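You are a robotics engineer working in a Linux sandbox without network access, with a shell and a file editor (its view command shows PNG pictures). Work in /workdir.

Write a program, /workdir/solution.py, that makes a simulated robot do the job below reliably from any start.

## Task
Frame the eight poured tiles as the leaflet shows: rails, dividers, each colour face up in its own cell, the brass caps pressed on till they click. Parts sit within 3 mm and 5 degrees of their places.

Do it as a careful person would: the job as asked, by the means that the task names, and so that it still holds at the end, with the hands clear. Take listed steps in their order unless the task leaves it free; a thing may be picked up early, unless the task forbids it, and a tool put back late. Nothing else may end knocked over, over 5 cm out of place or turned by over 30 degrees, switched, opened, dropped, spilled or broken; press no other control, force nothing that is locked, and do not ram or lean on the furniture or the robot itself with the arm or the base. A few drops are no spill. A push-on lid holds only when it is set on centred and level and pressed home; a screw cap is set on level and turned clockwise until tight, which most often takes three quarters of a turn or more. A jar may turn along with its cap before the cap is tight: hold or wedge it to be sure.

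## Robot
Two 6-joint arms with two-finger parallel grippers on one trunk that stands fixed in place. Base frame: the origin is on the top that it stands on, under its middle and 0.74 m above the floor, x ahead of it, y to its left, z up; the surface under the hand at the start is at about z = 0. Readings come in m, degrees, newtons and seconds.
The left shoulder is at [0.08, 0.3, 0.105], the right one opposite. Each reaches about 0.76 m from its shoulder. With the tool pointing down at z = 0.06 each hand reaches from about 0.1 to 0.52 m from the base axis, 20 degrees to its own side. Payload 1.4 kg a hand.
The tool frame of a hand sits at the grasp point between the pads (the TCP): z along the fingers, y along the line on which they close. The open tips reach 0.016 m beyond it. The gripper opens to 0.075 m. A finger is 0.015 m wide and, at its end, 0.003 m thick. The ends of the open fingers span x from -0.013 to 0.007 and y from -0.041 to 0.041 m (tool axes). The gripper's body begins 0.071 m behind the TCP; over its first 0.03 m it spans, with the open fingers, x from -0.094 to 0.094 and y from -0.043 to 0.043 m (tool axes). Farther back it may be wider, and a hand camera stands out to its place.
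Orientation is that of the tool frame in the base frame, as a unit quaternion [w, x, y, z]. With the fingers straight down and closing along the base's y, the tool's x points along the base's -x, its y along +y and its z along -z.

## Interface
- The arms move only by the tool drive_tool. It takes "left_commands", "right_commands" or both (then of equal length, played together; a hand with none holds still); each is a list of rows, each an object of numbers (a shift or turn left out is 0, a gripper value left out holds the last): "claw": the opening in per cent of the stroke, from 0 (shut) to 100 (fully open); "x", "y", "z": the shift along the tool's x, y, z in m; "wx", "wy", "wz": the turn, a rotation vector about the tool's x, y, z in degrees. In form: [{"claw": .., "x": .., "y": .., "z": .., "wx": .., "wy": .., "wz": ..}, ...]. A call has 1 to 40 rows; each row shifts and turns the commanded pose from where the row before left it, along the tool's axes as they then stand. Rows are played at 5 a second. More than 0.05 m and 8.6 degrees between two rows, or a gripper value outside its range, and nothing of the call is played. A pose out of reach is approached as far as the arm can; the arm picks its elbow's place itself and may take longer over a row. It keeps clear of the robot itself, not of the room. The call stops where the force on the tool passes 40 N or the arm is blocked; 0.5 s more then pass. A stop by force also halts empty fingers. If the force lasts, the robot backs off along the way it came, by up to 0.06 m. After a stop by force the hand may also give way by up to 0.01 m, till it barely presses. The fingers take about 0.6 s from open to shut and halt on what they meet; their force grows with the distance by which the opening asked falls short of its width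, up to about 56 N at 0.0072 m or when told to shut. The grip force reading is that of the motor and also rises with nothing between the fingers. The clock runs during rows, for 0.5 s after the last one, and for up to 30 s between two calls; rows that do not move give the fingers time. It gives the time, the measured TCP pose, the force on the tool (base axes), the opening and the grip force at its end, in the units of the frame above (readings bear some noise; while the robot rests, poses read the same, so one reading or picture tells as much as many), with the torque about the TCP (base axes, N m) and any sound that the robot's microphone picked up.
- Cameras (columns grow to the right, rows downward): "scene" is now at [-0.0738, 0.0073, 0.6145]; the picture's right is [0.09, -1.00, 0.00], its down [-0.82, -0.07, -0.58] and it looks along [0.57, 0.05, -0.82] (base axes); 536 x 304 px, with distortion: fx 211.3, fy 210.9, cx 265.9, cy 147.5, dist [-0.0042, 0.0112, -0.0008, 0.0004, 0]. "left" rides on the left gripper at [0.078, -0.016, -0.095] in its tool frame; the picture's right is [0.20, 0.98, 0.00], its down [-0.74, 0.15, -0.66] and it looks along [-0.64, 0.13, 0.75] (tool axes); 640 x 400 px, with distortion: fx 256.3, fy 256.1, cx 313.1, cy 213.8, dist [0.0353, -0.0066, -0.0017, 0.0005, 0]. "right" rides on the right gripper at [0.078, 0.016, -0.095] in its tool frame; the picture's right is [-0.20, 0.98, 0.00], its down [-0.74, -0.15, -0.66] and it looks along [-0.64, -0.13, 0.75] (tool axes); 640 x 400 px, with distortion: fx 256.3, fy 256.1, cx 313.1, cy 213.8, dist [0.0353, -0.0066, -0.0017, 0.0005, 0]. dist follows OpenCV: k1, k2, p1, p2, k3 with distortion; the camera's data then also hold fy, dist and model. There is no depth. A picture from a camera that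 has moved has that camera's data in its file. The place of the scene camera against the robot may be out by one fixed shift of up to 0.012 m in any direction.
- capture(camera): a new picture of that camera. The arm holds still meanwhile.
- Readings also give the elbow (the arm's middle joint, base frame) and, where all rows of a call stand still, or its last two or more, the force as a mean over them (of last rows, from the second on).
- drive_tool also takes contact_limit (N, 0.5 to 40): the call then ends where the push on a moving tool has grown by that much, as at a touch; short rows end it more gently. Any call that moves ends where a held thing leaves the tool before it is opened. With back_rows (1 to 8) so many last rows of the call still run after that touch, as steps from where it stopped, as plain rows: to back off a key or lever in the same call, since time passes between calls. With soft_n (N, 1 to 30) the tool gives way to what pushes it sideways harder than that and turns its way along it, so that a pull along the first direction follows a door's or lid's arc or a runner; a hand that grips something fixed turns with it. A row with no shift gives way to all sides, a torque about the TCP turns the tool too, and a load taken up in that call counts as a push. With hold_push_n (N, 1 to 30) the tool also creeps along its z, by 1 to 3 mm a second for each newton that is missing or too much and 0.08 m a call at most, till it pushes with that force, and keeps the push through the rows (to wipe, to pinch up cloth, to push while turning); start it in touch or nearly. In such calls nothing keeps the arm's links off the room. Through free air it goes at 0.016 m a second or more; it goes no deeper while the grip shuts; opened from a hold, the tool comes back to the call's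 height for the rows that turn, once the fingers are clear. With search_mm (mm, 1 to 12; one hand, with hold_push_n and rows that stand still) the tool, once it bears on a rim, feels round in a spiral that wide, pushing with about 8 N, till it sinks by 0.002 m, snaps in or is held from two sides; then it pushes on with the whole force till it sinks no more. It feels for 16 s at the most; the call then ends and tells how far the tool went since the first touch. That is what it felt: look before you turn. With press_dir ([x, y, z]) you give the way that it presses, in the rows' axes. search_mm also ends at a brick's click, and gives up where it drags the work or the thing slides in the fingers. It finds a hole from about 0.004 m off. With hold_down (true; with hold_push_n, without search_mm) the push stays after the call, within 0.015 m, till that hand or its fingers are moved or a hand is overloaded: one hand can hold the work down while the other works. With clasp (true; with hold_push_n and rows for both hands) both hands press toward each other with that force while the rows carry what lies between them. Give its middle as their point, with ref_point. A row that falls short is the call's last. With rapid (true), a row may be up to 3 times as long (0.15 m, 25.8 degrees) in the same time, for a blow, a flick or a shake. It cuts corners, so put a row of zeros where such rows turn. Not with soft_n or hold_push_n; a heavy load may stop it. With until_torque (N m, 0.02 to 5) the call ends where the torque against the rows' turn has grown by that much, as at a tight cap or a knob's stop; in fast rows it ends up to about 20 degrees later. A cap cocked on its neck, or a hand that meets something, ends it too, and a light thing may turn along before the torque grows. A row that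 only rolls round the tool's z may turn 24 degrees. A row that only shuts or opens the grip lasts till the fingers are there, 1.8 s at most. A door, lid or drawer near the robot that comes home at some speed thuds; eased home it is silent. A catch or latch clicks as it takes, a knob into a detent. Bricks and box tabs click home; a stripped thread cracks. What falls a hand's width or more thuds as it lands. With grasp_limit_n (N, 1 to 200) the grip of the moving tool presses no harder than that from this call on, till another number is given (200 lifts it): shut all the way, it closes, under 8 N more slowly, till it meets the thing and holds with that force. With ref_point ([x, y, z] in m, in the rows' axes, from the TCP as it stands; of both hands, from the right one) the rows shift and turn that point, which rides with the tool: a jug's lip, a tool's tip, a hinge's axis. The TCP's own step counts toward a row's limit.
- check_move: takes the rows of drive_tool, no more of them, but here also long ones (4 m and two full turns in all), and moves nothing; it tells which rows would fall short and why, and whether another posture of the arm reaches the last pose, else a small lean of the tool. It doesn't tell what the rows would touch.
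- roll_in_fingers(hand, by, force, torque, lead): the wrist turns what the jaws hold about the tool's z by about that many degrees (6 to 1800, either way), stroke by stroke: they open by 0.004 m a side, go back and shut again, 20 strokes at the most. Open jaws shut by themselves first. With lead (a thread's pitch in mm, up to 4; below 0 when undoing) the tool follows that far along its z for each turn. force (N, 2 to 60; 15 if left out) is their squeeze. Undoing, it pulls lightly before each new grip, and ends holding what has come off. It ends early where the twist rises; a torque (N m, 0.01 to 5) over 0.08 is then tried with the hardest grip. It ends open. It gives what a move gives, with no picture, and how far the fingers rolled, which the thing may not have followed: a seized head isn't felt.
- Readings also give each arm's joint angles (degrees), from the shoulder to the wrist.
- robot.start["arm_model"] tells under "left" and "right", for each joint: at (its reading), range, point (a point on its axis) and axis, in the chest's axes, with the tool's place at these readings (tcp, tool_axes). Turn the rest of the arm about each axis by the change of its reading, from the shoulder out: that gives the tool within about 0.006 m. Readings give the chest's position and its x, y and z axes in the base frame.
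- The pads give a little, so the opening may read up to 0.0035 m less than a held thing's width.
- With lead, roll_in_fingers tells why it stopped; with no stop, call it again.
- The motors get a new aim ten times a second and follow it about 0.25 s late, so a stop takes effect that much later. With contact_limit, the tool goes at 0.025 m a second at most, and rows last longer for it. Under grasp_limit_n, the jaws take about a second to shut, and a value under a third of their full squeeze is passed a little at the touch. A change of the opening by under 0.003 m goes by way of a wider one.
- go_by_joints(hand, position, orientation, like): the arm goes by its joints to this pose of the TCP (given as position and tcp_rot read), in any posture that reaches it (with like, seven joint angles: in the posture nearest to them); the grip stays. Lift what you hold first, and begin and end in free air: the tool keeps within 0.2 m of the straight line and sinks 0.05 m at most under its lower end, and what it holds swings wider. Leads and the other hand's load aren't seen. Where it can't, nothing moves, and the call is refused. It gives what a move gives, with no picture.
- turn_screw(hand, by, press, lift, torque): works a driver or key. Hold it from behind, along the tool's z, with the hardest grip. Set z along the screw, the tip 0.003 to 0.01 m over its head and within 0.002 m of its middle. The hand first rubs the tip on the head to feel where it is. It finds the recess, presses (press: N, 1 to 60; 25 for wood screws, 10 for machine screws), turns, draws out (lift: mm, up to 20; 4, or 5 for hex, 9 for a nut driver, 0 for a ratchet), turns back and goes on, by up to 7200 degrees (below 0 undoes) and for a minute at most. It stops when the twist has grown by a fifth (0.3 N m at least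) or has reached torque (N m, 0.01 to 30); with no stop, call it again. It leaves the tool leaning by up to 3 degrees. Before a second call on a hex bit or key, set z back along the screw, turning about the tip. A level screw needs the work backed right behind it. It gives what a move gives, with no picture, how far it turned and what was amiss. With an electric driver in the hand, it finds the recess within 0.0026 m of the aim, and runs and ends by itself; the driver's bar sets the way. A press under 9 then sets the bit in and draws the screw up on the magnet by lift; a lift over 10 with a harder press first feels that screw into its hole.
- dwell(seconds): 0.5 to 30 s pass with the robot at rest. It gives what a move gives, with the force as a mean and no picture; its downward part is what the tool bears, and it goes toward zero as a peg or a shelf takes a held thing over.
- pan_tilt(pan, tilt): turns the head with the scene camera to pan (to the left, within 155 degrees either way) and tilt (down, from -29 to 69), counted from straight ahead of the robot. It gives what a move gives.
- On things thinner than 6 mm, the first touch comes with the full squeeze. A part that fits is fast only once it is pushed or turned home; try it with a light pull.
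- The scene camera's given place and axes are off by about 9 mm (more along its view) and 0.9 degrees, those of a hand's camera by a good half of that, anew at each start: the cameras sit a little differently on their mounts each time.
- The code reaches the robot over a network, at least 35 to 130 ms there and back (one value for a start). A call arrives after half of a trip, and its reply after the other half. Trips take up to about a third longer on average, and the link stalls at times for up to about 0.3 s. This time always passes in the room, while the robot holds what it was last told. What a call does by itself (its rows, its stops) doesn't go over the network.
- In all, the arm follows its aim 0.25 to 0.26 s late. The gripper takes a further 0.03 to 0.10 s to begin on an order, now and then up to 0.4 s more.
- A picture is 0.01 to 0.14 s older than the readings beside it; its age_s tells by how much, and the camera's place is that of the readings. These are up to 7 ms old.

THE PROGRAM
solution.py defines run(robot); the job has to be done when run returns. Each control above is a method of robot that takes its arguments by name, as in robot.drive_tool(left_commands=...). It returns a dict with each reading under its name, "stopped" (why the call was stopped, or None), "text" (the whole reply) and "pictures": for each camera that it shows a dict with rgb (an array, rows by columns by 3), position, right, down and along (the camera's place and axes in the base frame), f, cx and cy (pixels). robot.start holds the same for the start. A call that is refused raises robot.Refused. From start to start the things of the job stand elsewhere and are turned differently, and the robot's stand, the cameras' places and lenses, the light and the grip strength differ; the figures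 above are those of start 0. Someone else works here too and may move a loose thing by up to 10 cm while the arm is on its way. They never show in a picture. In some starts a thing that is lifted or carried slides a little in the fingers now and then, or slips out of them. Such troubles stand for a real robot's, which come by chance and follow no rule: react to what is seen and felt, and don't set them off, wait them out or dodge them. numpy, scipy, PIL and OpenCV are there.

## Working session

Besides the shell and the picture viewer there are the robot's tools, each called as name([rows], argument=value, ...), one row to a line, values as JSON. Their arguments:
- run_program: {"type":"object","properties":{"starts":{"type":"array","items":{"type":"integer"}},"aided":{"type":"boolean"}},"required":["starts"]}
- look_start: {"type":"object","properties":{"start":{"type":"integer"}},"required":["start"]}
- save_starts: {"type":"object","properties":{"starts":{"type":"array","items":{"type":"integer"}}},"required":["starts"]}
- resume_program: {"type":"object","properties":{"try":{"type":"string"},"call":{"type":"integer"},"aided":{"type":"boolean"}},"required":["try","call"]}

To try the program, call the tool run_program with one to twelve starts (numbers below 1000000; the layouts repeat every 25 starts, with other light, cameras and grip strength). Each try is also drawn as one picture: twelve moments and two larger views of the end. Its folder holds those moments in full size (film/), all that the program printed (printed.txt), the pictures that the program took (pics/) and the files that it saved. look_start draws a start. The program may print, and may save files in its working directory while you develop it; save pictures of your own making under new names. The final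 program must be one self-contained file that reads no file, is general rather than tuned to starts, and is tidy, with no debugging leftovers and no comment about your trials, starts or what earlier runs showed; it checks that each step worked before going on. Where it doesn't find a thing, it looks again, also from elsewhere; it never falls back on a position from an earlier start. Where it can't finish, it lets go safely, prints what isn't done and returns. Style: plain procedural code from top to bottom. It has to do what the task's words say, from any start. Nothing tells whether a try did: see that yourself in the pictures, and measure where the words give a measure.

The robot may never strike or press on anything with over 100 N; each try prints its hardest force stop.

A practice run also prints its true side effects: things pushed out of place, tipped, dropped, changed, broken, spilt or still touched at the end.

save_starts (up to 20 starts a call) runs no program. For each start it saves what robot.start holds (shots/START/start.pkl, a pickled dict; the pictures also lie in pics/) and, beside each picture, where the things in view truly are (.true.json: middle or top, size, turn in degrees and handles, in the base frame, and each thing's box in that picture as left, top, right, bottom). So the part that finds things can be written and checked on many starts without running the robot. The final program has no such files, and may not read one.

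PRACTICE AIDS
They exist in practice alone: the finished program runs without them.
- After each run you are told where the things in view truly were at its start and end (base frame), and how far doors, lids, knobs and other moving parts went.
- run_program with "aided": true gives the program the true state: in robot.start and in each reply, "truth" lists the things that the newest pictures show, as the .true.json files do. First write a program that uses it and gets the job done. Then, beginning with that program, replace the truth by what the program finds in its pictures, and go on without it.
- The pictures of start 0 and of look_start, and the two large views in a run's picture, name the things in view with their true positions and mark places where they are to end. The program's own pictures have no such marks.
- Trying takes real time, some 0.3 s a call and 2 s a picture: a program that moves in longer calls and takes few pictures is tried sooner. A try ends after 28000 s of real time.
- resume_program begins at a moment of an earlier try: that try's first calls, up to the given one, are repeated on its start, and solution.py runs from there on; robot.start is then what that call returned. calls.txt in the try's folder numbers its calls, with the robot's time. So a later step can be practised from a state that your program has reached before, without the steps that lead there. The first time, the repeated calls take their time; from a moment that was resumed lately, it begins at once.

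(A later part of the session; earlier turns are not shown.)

```bash
cd /workdir; cat src/p4_find.py src/p5_move.py
```

```text
# ---------------------------------------------------------------- finding things

KIND_COLOUR = {"nest": "dark", **{colour: colour for colour in TILES}, "long rail": "brown", "short rail": "brown",
               "long divider": "white", "short divider": "white", "cap": "brass"}
# The parts lie within this reach of the nest: (x from, x to, y from, y to).
KIT_AREA = np.array([-0.42, 0.38, -0.53, 0.53])
CELL = 2 * MM
MAP_CORNER, MAP_SIZE = np.array([-0.2, -1.2]), (550, 1200)


def cover(view, mask, bodies):
    """Blanks the outlines of bodies in a mask, but not the face of the board, where things may lie."""
    for solids, frame, _ in bodies:
        for part in solids:
            points = apply(frame, part["edges"][:, :3])
            if (points[:, 2] > 0.012).any() and np.ptp(part["corners"], axis=0)[:2].min() < 0.15:
                pixels = np.round(project(view, points[points[:, 2] > 0.012])).astype(np.int32)
                cv2.fillConvexPoly(mask, cv2.convexHull(pixels), 0)
    return mask


def clear_of_arms(view):
    """The pixels of a scene picture that the arms do not cover."""
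    clear = np.ones(view["image"].shape[:2], np.uint8)
    for hand in HANDS:
        tool, points, _ = chain(world[hand], world[hand]["joints"])
        corners = np.vstack([points[0] * (1, 1, 0), points, tool[:3, 3]])
        for point in apply(inverse(camera_pose(view)), np.linspace(corners[:-1], corners[1:], 12).reshape(-1, 3)):
            radius = 0.045 * view["f"] * np.linalg.norm(point) / max(point[2], 0.05) ** 2
            cv2.circle(clear, project(view, point).astype(int).tolist(), int(radius), 0, -1)
    return clear


def chance_of(view, name):
    """For each pixel, how much it looks like the table or like the top of a thing of this colour."""
    if "chances" not in view:
        image = cv2.GaussianBlur(view["image"], (0, 0), 0.3 if view["camera"] == "scene" else 1.2)
        light, red, yellow = cv2.split(tint(image) - tint(TABLE))
        hue, depth, value = cv2.split(cv2.cvtColor(image, cv2.COLOR_RGB2HSV))
        plain = ramp(np.abs(red), 0.3, 0.15)
        pale = ramp(light, 0.05, 0.12) * ramp(np.abs(red + 0.15), 0.35, 0.25)
        chances = view["chances"] = {
            "table": ramp(np.abs(light + 0.05), 0.2, 0.13) * ramp(np.abs(yellow), 0.3, 0.18) * plain,
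            "bare": np.float32((np.abs(light + 0.06) < 0.15) & (np.abs(yellow - 0.03) < 0.15) & (np.abs(red) < 0.11)),
            "dark": ramp(light, -0.06, -0.18),
            "white": pale * ramp(yellow, -0.08, -0.22),
            "cream": pale * ramp(yellow, -0.36, -0.24) * ramp(yellow, 0.12, 0.02),
            "brown": ramp(light, -0.14, -0.28) * ramp(red, -0.1, 0.02) * ramp(red, 0.7, 0.5) * (
                ramp(light, -0.95, -0.75) * ramp(yellow, 0.45, 0.25) if view["camera"] == "scene"
                else ramp(light, -1.4, -1.2) * ramp(red - yellow, 0.0, 0.2)),
            "brass": ramp(yellow, 0.2, 0.45) * ramp(light, -0.03, -0.12) * ramp(np.abs(hue - 40), 18, 12)}
        for colour in set(TILES) - {"cream"}:
            own = cv2.cvtColor(np.float32([[COLOURS[colour]]]), cv2.COLOR_RGB2HSV)[0, 0]
            chances[colour] = ramp(np.abs((hue - own[0] + 180) % 360 - 180), *((16, 11) if colour in (
                "red", "pink", "gold") else (30, 20))) * ramp(value / own[2], 0.55, 0.7)
            chances[colour] *= ramp(depth, 0.42, 0.52) if colour in ("gold", "red") else ramp(depth, 0.15, 0.27)
    return view["chances"][name]


def from_above(view, image, corner, size, height):
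    """An image of a view laid out on the plane at this height; rows run along x and columns along y."""
    points = np.dstack([corner + np.stack(np.indices(size), -1) * CELL, np.full(size, height)])
    camera = camera_pose(view)
    steep = np.linalg.norm(points - camera[:3, 3], axis=-1) < 3.5 * (camera[2, 3] - height)
    return sample(image, np.where(steep[..., None], project(view, apply(inverse(camera), points)), -1e4))


def templates(kind, yaw):
    """Weights over the top of a thing and over a band around it."""
    length, width = HALF[kind][:2]
    reach = int((np.hypot(length, width) + 0.014) / CELL)
    x, y = np.meshgrid(*[np.arange(-reach, reach + 1) * CELL] * 2, indexing="ij")
    along, across = np.abs(x * np.cos(yaw) + y * np.sin(yaw)), np.abs(y * np.cos(yaw) - x * np.sin(yaw))
    outside = np.hypot(x, y) - length if kind == "cap" else np.maximum(along - length, across - width)
    inside = np.clip(-outside / CELL + 0.3, 0, 1) * (outside > (-0.009 if kind == "nest" else -1))
    band = (outside > (0.006 if kind == "cap" else 0.003)) & (outside < 0.011) | (
        (kind == "nest") & (outside < -0.015) & (outside > -0.025))
    band = band * np.where((along > length) & (across < width) & (length > 2 * width), 4.0, 1.0)
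    return (inside / inside.sum()).astype(np.float32), (band / band.sum()).astype(np.float32)


def spot(view, kind, area):
    """Places in an area where a view shows a thing of this kind that is not yet known, as (score, pose)."""
    corner, size = area[::2], tuple(((area[1::2] - area[::2]) / CELL).astype(int))
    seen = cv2.erode(cover(view, view["clear"].copy(), bodies_in(view)), np.ones((3, 3))).astype(np.float32)
    chance = chance_of(view, KIND_COLOUR[kind])
    foreign = chance + (kind != "nest") * 0.3 * (1 - chance_of(view, "table"))
    layers = np.dstack([1.4 * chance - 0.4, foreign]) * seen[..., None] - np.float32([0.2, 0]) * (1 - seen[..., None])
    layers = from_above(view, layers, corner, size, HALF[kind][2] * (1 if kind == "cap" else 2))
    rows, columns = np.nonzero(cv2.blur(layers[..., 0], (3, 3)) > 0.3)
    if not len(rows):
        return []
    pad = int(HALF[kind][0] / CELL) + 8
    low = np.maximum([rows.min() - pad, columns.min() - pad], 0)
    layers = cv2.split(layers[low[0]:rows.max() + pad, low[1]:columns.max() + pad])
    yaws = np.arange(0, symmetry(kind), 0.004 / HALF[kind][0])
    best, best_yaw = np.full(layers[0].shape, -1.0), np.zeros(layers[0].shape)
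    for yaw in yaws[np.abs(np.sin(yaws)) < 0.4] if kind == "nest" else yaws:
        inside, band = (cv2.filter2D(layer, -1, weights, borderType=cv2.BORDER_CONSTANT)
                        for layer, weights in zip(layers, templates(kind, yaw)))
        best_yaw[inside - band > best], best = yaw, np.maximum(best, inside - band)
    peaks = np.argwhere((best > 0.15) & (best >= cv2.dilate(best, np.ones((9, 9)))))
    return [(best[r, c], flat_pose(*(corner + (low + (r, c)) * CELL), HALF[kind][2], best_yaw[r, c])) for r, c in peaks]


def symmetry(kind):
    """The least turn that leaves a thing looking the same."""
    return 15 * DEG if kind == "cap" else np.pi / 2 if kind in TILES else np.pi


def footprint(thing, corner, grow):
    points = apply(thing["pose"], (HALF[thing["kind"]] + grow) * [(1, 1, 0), (1, -1, 0), (-1, -1, 0), (-1, 1, 0)])
    return np.round((points[:, :2] - corner) / CELL).astype(np.int32)[:, ::-1]


def distance_to(things, points):
    """Distance from points to the nearest of these things, taken as boxes; below 0 inside one."""
    least = np.full(points.shape[:-1], 1.0)
    for thing in things:
        beyond = np.abs((points - thing["pose"][:3, 3]) @ thing["pose"][:3, :3]) - HALF[thing["kind"]]
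        least = np.minimum(least, np.linalg.norm(np.maximum(beyond, 0), axis=-1) + np.minimum(beyond.max(-1), 0))
    return least


def standing(but=None):
    return [thing for thing in world["things"] if thing["state"] in ("loose", "set") and thing is not but]


def spine(kind):
    """Points along the middle of a thing, a half width short of its ends."""
    return np.linspace(-1, 1, 25)[:, None] * X * (HALF[kind][0] - HALF[kind][1])


def kit_area():
    return KIT_AREA + np.repeat(world["nest"]["pose"][:2, 3], 2)


def lost(kind=None):
    return [thing for thing in world["things"] if thing["state"] == "lost" and kind in (None, thing["kind"])]


def resting_pose(kind, frame):
    """The level pose at which a thing would rest here, on the table or on what lies there."""
    points = apply(frame, spine(kind)) * (1, 1, 0)
    tops = [thing["pose"][2, 3] + HALF[thing["kind"]][2] for thing in standing()
            if distance_to([thing], points + Z * thing["pose"][2, 3]).min() < 0]
    return flat_pose(*frame[:2, 3], max(tops + [0]) + HALF[kind][2], yaw_of(frame))


def find_lost(view, area):
    """Looks for the lost parts in a view, the likeliest first; their edges must fit. Tells whether any was found."""
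    count, camera = len(lost()), camera_pose(view)
    found = [(score, frame, kind) for kind in KIND_COLOUR if lost(kind) for score, frame in spot(view, kind, area)]
    for score, frame, kind in sorted(found, key=lambda entry: -entry[0]):
        points = apply(frame, spine(kind))
        free = distance_to(standing()[2:], points).min() > 0.5 * HALF[kind][1]
        ends = project(view, apply(inverse(camera) @ frame, np.outer((-1, 1), X) * (HALF[kind][0] + 3 * MM)))
        whole = ((ends > 0) & (ends < view["clear"].shape[::-1])).all()
        if lost(kind) and free and whole and np.median(room_at(points)) > -0.025 - 2 * HALF[kind][1]:
            level = resting_pose(kind, frame)
            level[:2, 3] += (camera - level)[:2, 3] * (level - frame)[2, 3] / camera[2, 3]
            fitted, samples, share = fit_alone(view, SHAPES[kind], inverse(camera) @ level, bodies_in(view),
                                               np.diag(spread((8, 8, 0.1), (0.1, 0.1, 6)) ** 2), stages_for(view))
            if samples >= 5 and share > 0.5 and share + score > 0.95:
                lay(lost(kind)[0], camera @ fitted, 6, 0.003 / HALF[kind][0] / DEG)
    return len(lost()) < count


def find_board(view):
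    """Finds the nest with the board in it. From then on the nest is the fixed point of the filter."""
    nest, board = world["nest"], world["board"]
    nest["state"] = board["state"] = "lost"
    score, frame = max(spot(view, "nest", np.array([0.0, 0.8, -0.8, 0.8])), key=lambda entry: entry[0], default=(0, 0))
    if score < 0.3:
        return False
    lay(nest, frame @ flat_pose(0, 0, 0, np.pi * (frame[0, 0] < 0)), 20, 3)
    in_nest = pose(Z * (BOARD_TOP - HALF["board"][2] - HALF["nest"][2]))
    tie(board, in_nest, nest, BOARD_PLAY)
    if not study(view):
        return False
    nest["state"] = "set"
    forget(nest["slot"], spread(0.02, 0.01))
    tie(board, in_nest, nest, BOARD_PLAY)
    return True


def wide_patches(mask, width, area):
    """The parts of a mask that are at least so wide and so large, in cells."""
    _, patches, sizes, _ = cv2.connectedComponentsWithStats(
        cv2.morphologyEx(mask.astype(np.uint8), cv2.MORPH_OPEN, np.ones((width, width))))
    return np.uint8((patches > 0) & (sizes[patches, cv2.CC_STAT_AREA] > area))


def map_table(view):
    """Adds the bare table that a view shows to the map; all else may be something tall."""
    layers = np.dstack([chance_of(view, "bare") * view["clear"], cover(view, view["clear"].copy(), bodies_in(view))])
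    bare, seen = cv2.split(from_above(view, layers.astype(np.float32), MAP_CORNER, MAP_SIZE, 0.0))
    known = (seen > 0.5) & (world["bare"] > 0)
    if not world["bare"].any() or (bare[known] > 0.5).sum() > 0.55 * known.sum():
        world["bare"] |= wide_patches(bare > 0.5, 7, 600)
    for thing in standing():
        cv2.fillConvexPoly(world["bare"], footprint(thing, MAP_CORNER, 0.012), 1)
    free = world["bare"].copy()
    for place in (world["left"]["points"][0, :2], world["right"]["points"][0, :2], np.zeros(2)):
        cv2.circle(free, ((place - MAP_CORNER) / CELL).astype(int)[::-1], 90, 1, -1)
    blocked = wide_patches(1 - free, 13, 900)
    world["room"] = CELL * (cv2.distanceTransform(1 - blocked, cv2.DIST_L2, 5)
                            - cv2.distanceTransform(blocked, cv2.DIST_L2, 5))


def room_at(points):
    """Distance on the map to the nearest place that is not known to be free; below 0 inside one."""
    cells = np.clip(((points[..., :2] - MAP_CORNER) / CELL).astype(int), 0, np.array(MAP_SIZE) - 1)
    return world["room"][cells[..., 0], cells[..., 1]]


# ---------------------------------------------------------------- clearance

TALL = 0.2
PEGS = np.array([(x, y, 14) for x in (69, -69) for y in (133, -133)]) * MM
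HALF["peg"] = np.array([4, 4, 10]) * MM
# Balls (x, y, z, radius) in the tool's frame; a finger's y counts from its pad outward.
FINGER_BALLS = np.array([(6, 2, 15, 1), (-4, 2, 15, 1), (5, 3, 4, 2), (-4, 3, 4, 2), (-13, 3, 4, 2),
                         (4, 4, -9, 3), (-9, 4, -9, 3), (-22, 4, -9, 3), (0, 8, -27, 7), (-18, 8, -27, 7),
                         (-36, 8, -27, 7), (-10, 15, -54, 18), (-70, 25, -62, 22)]) * MM
BODY_BALLS = np.array([(-43, 0, -100, 45), (-43, 0, -140, 35), (30, 0, -92, 22), (80, 12, -95, 21),
                       (80, -12, -95, 21)]) * MM
# The balls by which the robot keeps a hand clear of itself.
GUARD_BALLS = np.array([(-35, 0, -82, 65), (82, 19, -126, 11), (82, -19, -126, 11), (-1, 0, -35, 23), (-51, 0, -58, 30)]) * MM


def hand_balls(opening):
    return np.vstack([(FINGER_BALLS + (0, opening / 2, 0, 0)) * (1, side, 1, 1) for side in (-1, 1)] + [BODY_BALLS])


def thing_balls(kind, frame):
    """Small balls that fill a thing's lower rim, in the frame that its pose is given in."""
    half = HALF[kind] - 3 * MM
    points = [(x, y, -half[2]) for x in np.linspace(-half[0], half[0], int(half[0] / 0.008) + 2) for y in (-half[1], half[1])]
    return np.c_[apply(frame, np.array(points)), np.full(len(points), 3 * MM)]


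def obstacles(but=None):
    pegs = [{"kind": "peg", "pose": world["board"]["pose"] @ pose(place)} for place in PEGS]
    return standing(but) + pegs


def tall_distance(points):
    """Distance to whatever stands where the table is not bare. The leaflet behind the nest leans back."""
    behind = np.clip(points[..., 0] - world["nest"]["pose"][0, 3] - 0.1, 0, 0.5 * np.abs(points[..., 2]))
    return np.maximum(room_at(points - behind[..., None] * X), points[..., 2] - TALL)


def foot_of(hand):
    return apply(step(world[hand]["errors"][10:16]), world[hand]["points"][:1])[0] * (1, 1, 0)


def rod_distance(points, start, end):
    span = (end - start)[..., None, :]
    offsets = points - start[..., None, :]
    share = np.clip((offsets * span).sum(-1, keepdims=True) / (span * span).sum(-1, keepdims=True), 0, 1)
    return np.linalg.norm(offsets - share * span, axis=-1)


def body_distance(arm, joints, balls):
    """Least distance from balls on the tool to the robot's upper arm, its two feet and its post."""
    tool, links, _ = chain(arm, joints)
    points = apply(tool, balls[:, :3])
    feet = [world[hand]["points"][0] * (1, 1, 0) + (0.007, 0, 0.046) for hand in HANDS]
    rods = [(foot - 0.073 * Y, foot + 0.073 * Y, 0.04) for foot in feet]
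    rods += [(-0.005 * X, -0.005 * X + 0.6 * Z, 0.05), (links[..., 1, :], links[..., 2, :], 0.05)]
    return (np.min([rod_distance(points, start, end) - radius for start, end, radius in rods], 0) - balls[:, 3]).min(-1)


def clearances(hand, joints, balls, things):
    """For each posture, the least distance to the table, to these things, and to tall things and the robot."""
    tool, links, _ = true_chain(world[hand], joints)
    points, radii = apply(tool, balls[:, :3]), balls[:, 3]
    low, near = points[..., 2] - radii < 0.07, np.ones(points.shape[:-1])
    near[low] = distance_to(things, points[low])
    forearm = np.concatenate([links[..., 2:, :], (links[..., 2:3, :] + 2 * links[..., 3:4, :]) / 3], -2)
    post = (foot_of("left") + foot_of("right")) / 2 - X * 0.06
    around = np.min([(tall_distance(points) - radii).min(-1), tall_distance(forearm).min(-1) - 0.04,
                     rod_distance(forearm, post, post + 0.6 * Z).min(-1) - 0.08,
                     body_distance(world[hand], joints, np.vstack([GUARD_BALLS, balls[balls[:, 3] < 4 * MM]]))], 0)
    return (points[..., 2] - radii).min(-1), (near - radii).min(-1), around


# ---------------------------------------------------------------- moving

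PARK = np.radians([-145, 15, 50, 80, 90, 0])
STROKE = 0.075


def order(control, **arguments):
    """Works one of the robot's controls and notes the readings."""
    reply = getattr(world["robot"], control)(**arguments)
    world["clicks"] += "snap" in str(reply.get("heard"))
    if "left_position" in reply:
        world["reply"] = reply
        for hand in HANDS:
            axes = Rotation.from_quat(np.roll(reply[hand + "_tcp_rot"], -1)).as_matrix()
            guess = np.radians(reply[hand + "_joint angles"])[JOINTS]
            world[hand]["joints"] = solve(world[hand], pose(reply[hand + "_position"], axes), guess, chain)[0]
            if reply["stopped"]:
                world[hand]["aim"] = world[hand]["joints"]
    return reply


def tool_pose(hand):
    return true_chain(world[hand], world[hand]["joints"])[0]


def opening_of(hand):
    return world["reply"][hand + "_opening"]


def held_by(hand):
    return next((thing for thing in world["things"] if thing["state"] == hand), None)


def pose_of(thing):
    return tool_pose(thing["state"]) @ thing["pose"] if thing["state"] in HANDS else thing["pose"]


def rows_along(hand, path, pace):
    """Rows that take the tool along a path of joint angles; at pace 1 they are about as long as allowed."""
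    arm = world[hand]
    path = np.vstack([arm["aim"], path])
    dense = np.concatenate(np.linspace(path[:-1], path[1:], 30, axis=1))
    frames = chain(arm, dense)[0]
    lengths = np.linalg.norm((gap(frames[:-1], frames[1:]) / spread(45, 7.7)).reshape(-1, 2, 3), axis=2).max(1)
    counts = np.r_[0, np.cumsum(lengths / pace + 1e-9)]
    marks = np.linspace(0, counts[-1], int(counts[-1]) + 2)
    frames = chain(arm, np.transpose([np.interp(marks, counts, column) for column in dense.T]))[0]
    steps = gap(np.eye(4), inverse(frames[:-1]) @ frames[1:]) / (1, 1, 1, DEG, DEG, DEG)
    return [dict(zip(("x", "y", "z", "wx", "wy", "wz"), row.tolist())) for row in steps]


def play(hand, rows, **options):
    """Plays rows. Tells whether they ended at a touch; any other stop is a failure."""
    for first in range(0, len(rows), 40):
        reply = order("drive_tool", **{hand + "_commands": rows[first:first + 40]}, **options)
        if reply["stopped"]:
            if not options:
                raise Failed(f"the {hand} arm stopped: {reply['stopped']}")
            return True
    return False


def follow(hand, path, pace, **options):
    """Moves along a path of joint angles. The arm ends a little off at random, so its aim follows only in part."""
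    arm = world[hand]
    far = np.abs(path[-1] - arm["aim"]).max() > 10 * DEG
    touched = play(hand, rows_along(hand, path, pace), **options)
    goal = true_chain(arm, path[-1])[0]
    short = any("out of reach" in key for key in world["reply"]) and not is_near(tool_pose(hand), goal, 4, 2)
    arm["awkward"] += [goal] * (short and not touched)
    arm["aim"] = arm["joints"] if touched or far or short else path[-1] + 0.4 * (arm["joints"] - path[-1])
    return touched


def set_claw(hand, opening):
    play(hand, [{"claw": float(np.clip(100 * opening / STROKE, 0, 100))}, {}])


def trace(hand, frames, pace, **options):
    """Takes the tool through true poses that lie close together."""
    joints, room = solve(world[hand], frames, world[hand]["joints"])
    if room.min() < -0.5 * DEG:
        world[hand]["awkward"].append(frames[-1])
        raise Failed(f"the {hand} arm can't reach that far")
    return follow(hand, joints, pace, **options)


def glide(hand, goal, pace=0.3, **options):
    """Takes the tool straight to a true pose."""
    start = tool_pose(hand)
    return trace(hand, moved(start, gap(start, goal) * np.linspace(0.25, 1, 4)[:, None]), pace, **options)


def outward(hand, places):
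    way = (places - foot_of(hand)) * (1, 1, 0)
    return way / np.linalg.norm(way, axis=-1, keepdims=True)


def above(hand, frame, lift):
    """Joint angles for the tool this far over a pose, with the fingers leaning outward if the arm needs that."""
    leans = np.cross(outward(hand, frame[:3, 3]), Z) * np.arange(0, 30, 2)[:, None] * DEG
    joints, room = solve(world[hand], moved(frame, np.c_[np.tile(Z * lift, (len(leans), 1)), leans]))
    if room.max() < 0:
        raise Failed(f"the {hand} arm can't get over that place")
    return joints[np.argmax(np.minimum(room, 2 * DEG))]


def rise(hand, lift, pace=0.4):
    start = tool_pose(hand)
    follow(hand, [above(hand, start, lift * share) for share in (0.25, 0.5, 1)], pace)


def route(hand, goal):
    """A short path of joint angles to a goal that keeps the arm and its load clear of everything."""
    start, load, things = world[hand]["joints"], held_by(hand), obstacles()
    balls = hand_balls(opening_of(hand))[np.r_[0, 4:13, 13, 17:31]]
    balls = np.vstack([balls, thing_balls(load["kind"], load["pose"])]) if load else balls
    shares = np.linspace(0, 1, 13)[1:, None]
    limits = world[hand]["range"] + (2 * DEG, -2 * DEG)
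    limits[2, 0] = PARK[2]

    def margin(joints):
        table, near, around = clearances(hand, joints, balls, things)
        return np.minimum(np.minimum(table - 0.01, near), around)

    ends = margin(np.array([start, goal]))
    far = np.abs(goal - start).max()
    best = (-np.inf, None)
    for count, scatter in ((1, 0), (24, 4), (40, 10), (60, 20), (90, 35), (120, 35), (120, 50)):
        vias = np.linspace(start, goal, 4)[1:3] + scatter * DEG * (
            world["random"].normal(size=(count, 2, 6)) * (0.7, 0.6, 0.6, 0.6, 0.1, 0.7 * min(far, 1))
            - world["random"].random((count, 1, 1)) * (0, 1.5, -0.3, 0, 0, 0))
        corners = np.concatenate([np.tile(start, (count, 1, 1)), np.clip(vias, *limits.T), np.tile(goal, (count, 1, 1))], 1)
        paths = (corners[:, :-1, None] + shares * np.diff(corners, axis=1)[:, :, None]).reshape(count, -1, 6)
        needed = np.minimum(ends[0] - 2 * MM + 0.03 * np.abs(paths - start).max(-1),
                            ends[1] - 2 * MM + 0.03 * np.abs(paths - goal).max(-1))
        lack = np.minimum(margin(paths) - np.minimum(needed, 0.018), 0).min(1)
        scores = 1000 * lack - np.linalg.norm(np.diff(corners, axis=1) * (1, 2, 1, 0.5, 0.5, 0.3), axis=2).sum(1)
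        best = max(best, (scores.max(), corners[scores.argmax(), 1:]), key=lambda entry: entry[0])
        if lack[scores.argmax()] > -0.2 * MM:
            return best[1]
    if lack.max() < -8 * MM:
        raise Failed(f"no clear way for the {hand} arm")
    return best[1]


def is_parked(hand):
    return np.abs(world[hand]["joints"] - PARK).max() < 20 * DEG


def park(hands):
    for hand in hands:
        if not is_parked(hand):
            follow(hand, route(hand, PARK), 1)


def travel(hand, goal):
    """Takes an arm to these joint angles, after the other arm has made room."""
    park([other for other in HANDS if other != hand])
    for _ in range(3):
        follow(hand, route(hand, goal), 0.7 if held_by(hand) else 1)
        if is_near(tool_pose(hand), true_chain(world[hand], goal)[0], 12, 4):
            return
    raise Failed(f"the {hand} arm did not get to its place")


def look(camera):
    view = make_view(camera, order("capture", camera=camera)["pictures"][camera])
    if camera != "scene":
        world[camera]["joints"] = view["joints"]
    view["matched"] = world["nest"]["state"] != "lost" and study(view)
    return view
```

```bash
cd /workdir; cat src/p6_survey.py src/p7_plan.py
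```

```text
# ---------------------------------------------------------------- looking around

def view_over(hand, point, distance, across):
    """Joint angles from which the hand's camera sees a point from about this far, aslant along across; or None."""
    way = outward(hand, point)
    yaws, pitches = (grid.ravel() * DEG for grid in np.meshgrid(np.arange(-90, 91, 15), np.arange(-10, 51, 10)))
    axes = turn(np.cross(way, Z) * pitches[:, None]) @ turn(Z * (np.arctan2(way[1], way[0]) + yaws[:, None])) @ DOWN
    joints, room = solve(world[hand], pose(point - axes @ (0.03, 0, distance), axes))
    least = np.min(clearances(hand, joints, hand_balls(STROKE), obstacles()), 0)
    slant = np.abs(axes @ (-0.048, 0, distance + 0.095) @ across) / (distance + 0.1)
    scores = 5 * np.minimum(slant, 0.6) - 0.3 * np.abs(yaws) - np.abs(pitches - 0.1)
    scores = np.where((room > 2 * DEG) & (least > 0.025), scores, -np.inf)
    return joints[scores.argmax()] if np.isfinite(scores.max()) else None


def glance(hand, point, distance):
    """Looks at a point of the table. Tells whether the hand could get there."""
    joints = view_over(hand, point, distance, np.zeros(3))
    if joints is not None:
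        travel(hand, joints)
        take_stock(look(hand))
    return joints is not None


def peer_at(point):
    """Looks at a point and the table around it from some new side."""
    for _ in range(12):
        aim = (point + world["random"].normal(size=3) * 0.05) * (1, 1, 0)
        if glance(HANDS[world["random"].integers(2)], aim, world["random"].uniform(0.11, 0.26)):
            return


def shows_table(view, thing):
    """Whether a view shows bare table where a good part of a thing's top should be."""
    half = HALF[thing["kind"]]
    top = np.array([(x, y, 1) for x in np.linspace(-0.8, 0.8, 9) for y in (-0.5, 0, 0.5)]) * half
    pixels = project(view, apply(inverse(camera_pose(view)) @ thing["pose"], top))
    return sample(chance_of(view, "table"), pixels[None]).mean() > 0.2


def take_stock(view):
    """Loose parts that a view shows to be gone are lost; lost ones that it shows are found."""
    if view["matched"]:
        for thing in standing():
            if thing["state"] == "loose" and thing["samples"] > 5 and thing["agreement"] < 0.4 and shows_table(view, thing):
                thing["state"] = "lost"
        map_table(view)
        if find_lost(view, kit_area()):
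            study(view)
            map_table(view)
    return view


def overview():
    """Looks at everything with the scene camera, with both arms out of its way."""
    park(HANDS)
    return take_stock(look("scene"))


def find_camera(hand):
    """Learns where the camera sits against the fingers, from a picture taken at rest."""
    arm, picture = world[hand], order("capture", camera=hand)["pictures"][hand]
    arm["nominal mount"] = arm["mount"] = inverse(chain(arm, arm["joints"])[0]) @ given_pose(picture)
    mount = find_mount(make_view(hand, picture), arm["nominal mount"], opening_of(hand))
    arm["mount"] = arm["mount"] if mount is None else mount
    return mount is not None


def survey():
    """Finds the hands' cameras, the board and the parts, and learns the errors of both arms."""
    for hand in HANDS:
        found = False
        for bearing in (world[hand]["joints"][0] / DEG, -100):
            follow(hand, np.radians([[bearing, 0, 70, 80, 90, 0]]), 1)
            set_claw(hand, STROKE)
            found = found or find_camera(hand)
        follow(hand, [PARK], 1)
        if not found and not find_camera(hand):
            raise Failed(f"the {hand} camera does not show the fingers")
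    for pan in (world["robot"].start["head pan, tilt"][0], 0, 35, -35):
        order("pan_tilt", pan=pan, tilt=58)
        if find_board(look("scene")):
            break
    else:
        raise Failed("the board is not in sight")
    overview()
    middle = world["nest"]["pose"][:3, 3] * (1, 1, 0)
    for hand in HANDS:
        way = outward(hand, middle)
        nearer = way * max(np.linalg.norm(middle - foot_of(hand)) - 0.5, 0)
        for shift, distance in ((0, 0.2), (0.14, 0.13), (-0.14, 0.13)):
            glance(hand, middle - nearer + np.cross(Z, way) * shift, distance)


def search(kind, near):
    """Looks for a lost part of this kind: around a point, then from the head, then all over the table."""
    count, area = len(lost(kind)), kit_area()
    grid = [np.array([x, y, 0]) for y in np.linspace(area[2] + 0.1, area[3] - 0.1, 5) for x in (0.58, 0.38, 0.18)]
    for point in [near, None] + sorted(grid, key=lambda point: np.linalg.norm(point - near)):
        if point is None:
            overview()
        else:
            hands = sorted(HANDS, key=lambda hand: np.linalg.norm(point - foot_of(hand)))
            any(glance(hand, point * (1, 1, 0), distance) for hand in hands for distance in (0.17, 0.24))
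        if len(lost(kind)) < count:
            return


# ---------------------------------------------------------------- planning grasps

def seat(x, y, z, yaw):
    return flat_pose(x * MM, y * MM, z * MM + HALF["board"][2], yaw * DEG)


# The leaflet's steps. A place is a kind of part and its pose on the board; x is away from the robot, y to its left.
CELLS = [(x, y) for x in (32, -32) for y in (96, 32, -32, -96)]
STEPS = [[("long rail", seat(x, 0, 6, 90)) for x in (69, -69)],
         [("short rail", seat(0, y, 6, 0)) for y in (133, -133)],
         [("cap", seat(x, y, 18.5, 0)) for x in (69, -69) for y in (133, -133)],
         [("long divider", seat(0, 0, 5, 90))],
         [("short divider", seat(0, y, 5, 0)) for y in (64, -64, 0)],
         [(colour, seat(x, y, 10, 0)) for colour, (x, y) in zip(TILES[:4], CELLS[:4])],
         [(colour, seat(x, y, 10, 0)) for colour, (x, y) in zip(TILES[4:], CELLS[4:])]]
# How far over its seat a part is free of the others.
ENTRY = {"long rail": 20, "short rail": 14, "cap": 8} | dict.fromkeys(("long divider", "short divider") + TILES, 12)
# Where the fingers take a part: from its middle toward the hand's camera, the best first, and over its bottom.
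HOLDS = {"long rail": (70, 55, 88, 35, 105), "short rail": (15, 28, 0, 40), "long divider": (45, 32, 92, 70, 15),
         "short divider": (-17, -21, 22, 30, -30)} | dict.fromkeys(("cap",) + TILES, (0,))
TIP_HEIGHT = dict.fromkeys(HOLDS, 2.5) | dict.fromkeys(TILES, 13)
PITCHES = (*range(-15, 41, 5), 44, 48)
FINGER_GAP = 2.5 * MM


def twins(kind):
    """The turns that leave a thing looking the same."""
    return pose(axes=turn(Z * np.arange(0, 2 * np.pi - 0.01, symmetry(kind))[:, None]))


def grasps(kind, rough):
    """Poses of the tool in a thing's frame, and what each costs. A rough grasp may also lean sideways."""
    holds, rolls = HOLDS[kind], (0,)
    if rough and kind in TILES:
        holds, rolls = (0, 14), (0, -10, 10)
    elif rough and kind == "cap":
        rolls = (0, -10, 10, -18, 18)
    elif rough:
        holds, rolls = holds + (0, -30, HALF[kind][0] / MM - 14), (0, -10, 10, -18, 18, -25, 25)
    rank, pitch, roll = (grid.ravel() for grid in np.meshgrid(range(len(holds)), PITCHES, rolls))
    axes = turn(X * roll[:, None] * DEG) @ turn(Y * pitch[:, None] * DEG) @ np.diag([1.0, -1, -1])
    side = HALF[kind][1] + FINGER_GAP + 3 * MM
    tips = apply(pose(axes=axes), np.array([(x * MM, y, 16 * MM) for x in (7, -5) for y in (side, -side)]))
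    height = 2 if rough else TIP_HEIGHT[kind]
    places = np.c_[np.array(holds)[rank] * MM - tips[..., 0].mean(1), -tips[..., 1].mean(1),
                   height * MM - HALF[kind][2] - tips[..., 2].min(1)]
    tools = pose(places, axes)
    low = (apply(tools, BODY_BALLS[:, :3])[..., 2] - BODY_BALLS[:, 3]).min(1) + HALF[kind][2]
    costs = 0.25 * rank + ((pitch - 12) / 25) ** 2 + (roll / 10) ** 2 + ramp(low, 0.015, 0)
    return tools[low > 0], costs[low > 0]


def strain(hand, frames, kind, lift, things):
    """What it costs to have the open fingers at these poses; infinite where that can't be."""
    costs = np.full(frames.shape[:-2], np.inf)
    wrists = apply(frames, np.array([[-0.043, 0, -0.131]]))[..., 0, :] - foot_of(hand)
    facing = (frames[..., :2, 0] * wrists[..., :2]).sum(-1) < 0.55 * np.linalg.norm(wrists[..., :2], axis=-1)
    likely = facing & (np.linalg.norm(wrists, axis=-1) < 0.65)
    if likely.any():
        joints, room = solve(world[hand], np.stack([frames[likely], shifted(frames[likely], Z * lift)]))
        _, near, around = clearances(hand, joints[0], hand_balls(2 * (HALF[kind][1] + FINGER_GAP)), things)
        room = room.min(0) / DEG
        costs[likely] = np.where((room > 1.5) & (near > 0.3 * MM) & (around > -4 * MM), 2.5 * ramp(room, 9, 1.5)
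                                 + 3 * ramp(near, 4 * MM, 0) ** 2 + 4.5 * ramp(around, 0.025, -0.005) ** 2, np.inf)
        for awkward in world[hand]["awkward"]:
            costs[likely] += 1.5 * is_near(frames[likely], awkward, (25, 25, 100), 12)
    return costs


def ways_to_hold(hand, kind, frames, tools, lift, things):
    """For each pose of a thing and each grasp, the least cost over the thing's twins, and which twin that is."""
    costs = strain(hand, frames[..., None, None, :, :] @ twins(kind) @ tools[:, None], kind, lift, things)
    return costs.min(-1), costs.argmin(-1)


def free_spots(thing):
    """Poses at which a thing could be put down on the way: on the bare table, or on the empty board."""
    kind, area, random = thing["kind"], kit_area(), world["random"]
    places = np.c_[random.uniform(area[::2], area[1::2], (5000, 2)), np.full(5000, HALF[kind][2])]
    spots = pose(places, turn(Z * random.uniform(0, np.pi, (5000, 1))))
    points = apply(spots, spine(kind)[::3])
    width = HALF[kind][1] * (1.4 if kind in TILES else 1) + 0.016
    robot = np.min([np.linalg.norm(points - foot_of(hand), axis=-1) for hand in HANDS] + [
        np.linalg.norm(points, axis=-1) + 0.04], 0) - 0.12
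    spots = spots[np.min([distance_to(obstacles(thing), points), room_at(points) - 0.01, robot], 0).min(-1) > width]
    boards = world["board"]["pose"] @ np.array([seat(x, y, HALF[kind][2] / MM, yaw) for x in (-25, 0, 25)
                                                for y in (-50, 0, 50) for yaw in range(0, 180, 30)])
    points = apply(boards, spine(kind))
    inside = (np.abs(apply(inverse(world["board"]["pose"]), points)[..., :2]) < (0.055, 0.135)).all((1, 2))
    return np.concatenate([spots[:150], boards[inside & (distance_to(obstacles(thing)[2:], points).min(1) > width)]])


def make_plan(thing, place, hands=HANDS):
    """The best way to take a thing straight to its place: hand, grasp, the thing's pose on the board, and cost."""
    kind, others = thing["kind"], obstacles(thing)
    tools, costs = grasps(kind, False)
    plans = []
    for hand in hands:
        picks, first = ways_to_hold(hand, kind, thing["pose"], tools, 0.012, others)
        sets, last = ways_to_hold(hand, kind, world["board"]["pose"] @ place, tools, (ENTRY[kind] + 4) * MM, others)
        best = np.argmin(costs + picks + sets)
        cost = (costs + picks + sets)[best] + 0.3 * is_parked(hand)
        plans.append({"hand": hand, "cost": cost, "grasp": twins(kind)[first[best]] @ tools[best],
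                      "place": place @ twins(kind)[last[best]] @ inverse(twins(kind)[first[best]])})
    return min(plans, key=lambda plan: plan["cost"])


def make_relay(thing, place, hands, away=None):
    """The best way to take a thing to a free spot from which it can go to its place, well away from another thing."""
    kind, others, plans = thing["kind"], obstacles(thing), [{"cost": np.inf}]
    rough, rough_costs = grasps(kind, True)
    picks = {hand: ways_to_hold(hand, kind, thing["pose"], rough, 0.008, others) for hand in hands}
    hands, spots = [hand for hand in hands if np.isfinite(picks[hand][0]).any()], free_spots(thing)
    if away:
        spots = spots[distance_to([away], apply(spots, spine(kind))).min(1) > 0.18]
    if not hands or not len(spots):
        return plans[0]
    tools, costs = grasps(kind, False)
    onward = np.full(len(spots), np.inf)
    for hand in HANDS:
        sets = costs + ways_to_hold(hand, kind, world["board"]["pose"] @ place, tools, (ENTRY[kind] + 4) * MM, others)[0]
        few = np.argsort(sets)[:4]
        onward = np.minimum(onward, (sets[few] + ways_to_hold(hand, kind, spots, tools[few], 0.012, others)[0]).min(1))
    spots, onward = spots[np.argsort(onward)[:60]], np.sort(onward)[:60]
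    onward = onward + 2 * np.linalg.norm(spots[:, :3, 3] - thing["pose"][:3, 3], axis=1)
    for hand in hands:
        costs, first = rough_costs + picks[hand][0], picks[hand][1]
        few = np.argsort(costs)[:6]
        puts, last = ways_to_hold(hand, kind, spots, rough[few], 0.012, others)
        totals = costs[few] + puts + onward[:, None]
        where, how = np.unravel_index(totals.argmin(), totals.shape)
        twin = twins(kind)[first[few[how]]]
        plans.append({"hand": hand, "cost": totals.min() + 2, "grasp": twin @ rough[few[how]],
                      "spot": spots[where] @ twins(kind)[last[where, how]] @ inverse(twin)})
    return min(plans, key=lambda plan: plan["cost"])


def choose_plan(thing, place, hands, away=None):
    plan = {"cost": np.inf} if away else make_plan(thing, place, hands)
    if plan["cost"] > 4:
        plan = min(plan, make_relay(thing, place, hands, away), key=lambda plan: plan["cost"])
    return plan


def blocker_of(thing, place):
    """A loose part without which there would be a way to take a thing; or None."""
    others = [other for other in standing(thing) if other["state"] == "loose"]
    for other in sorted(others, key=lambda other: distance_to([other], thing["pose"][:3, 3]))[:3]:
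        other["state"] = "lost"
        cost = choose_plan(thing, place, HANDS)["cost"]
        other["state"] = "loose"
        if np.isfinite(cost):
            return other
    return None
```

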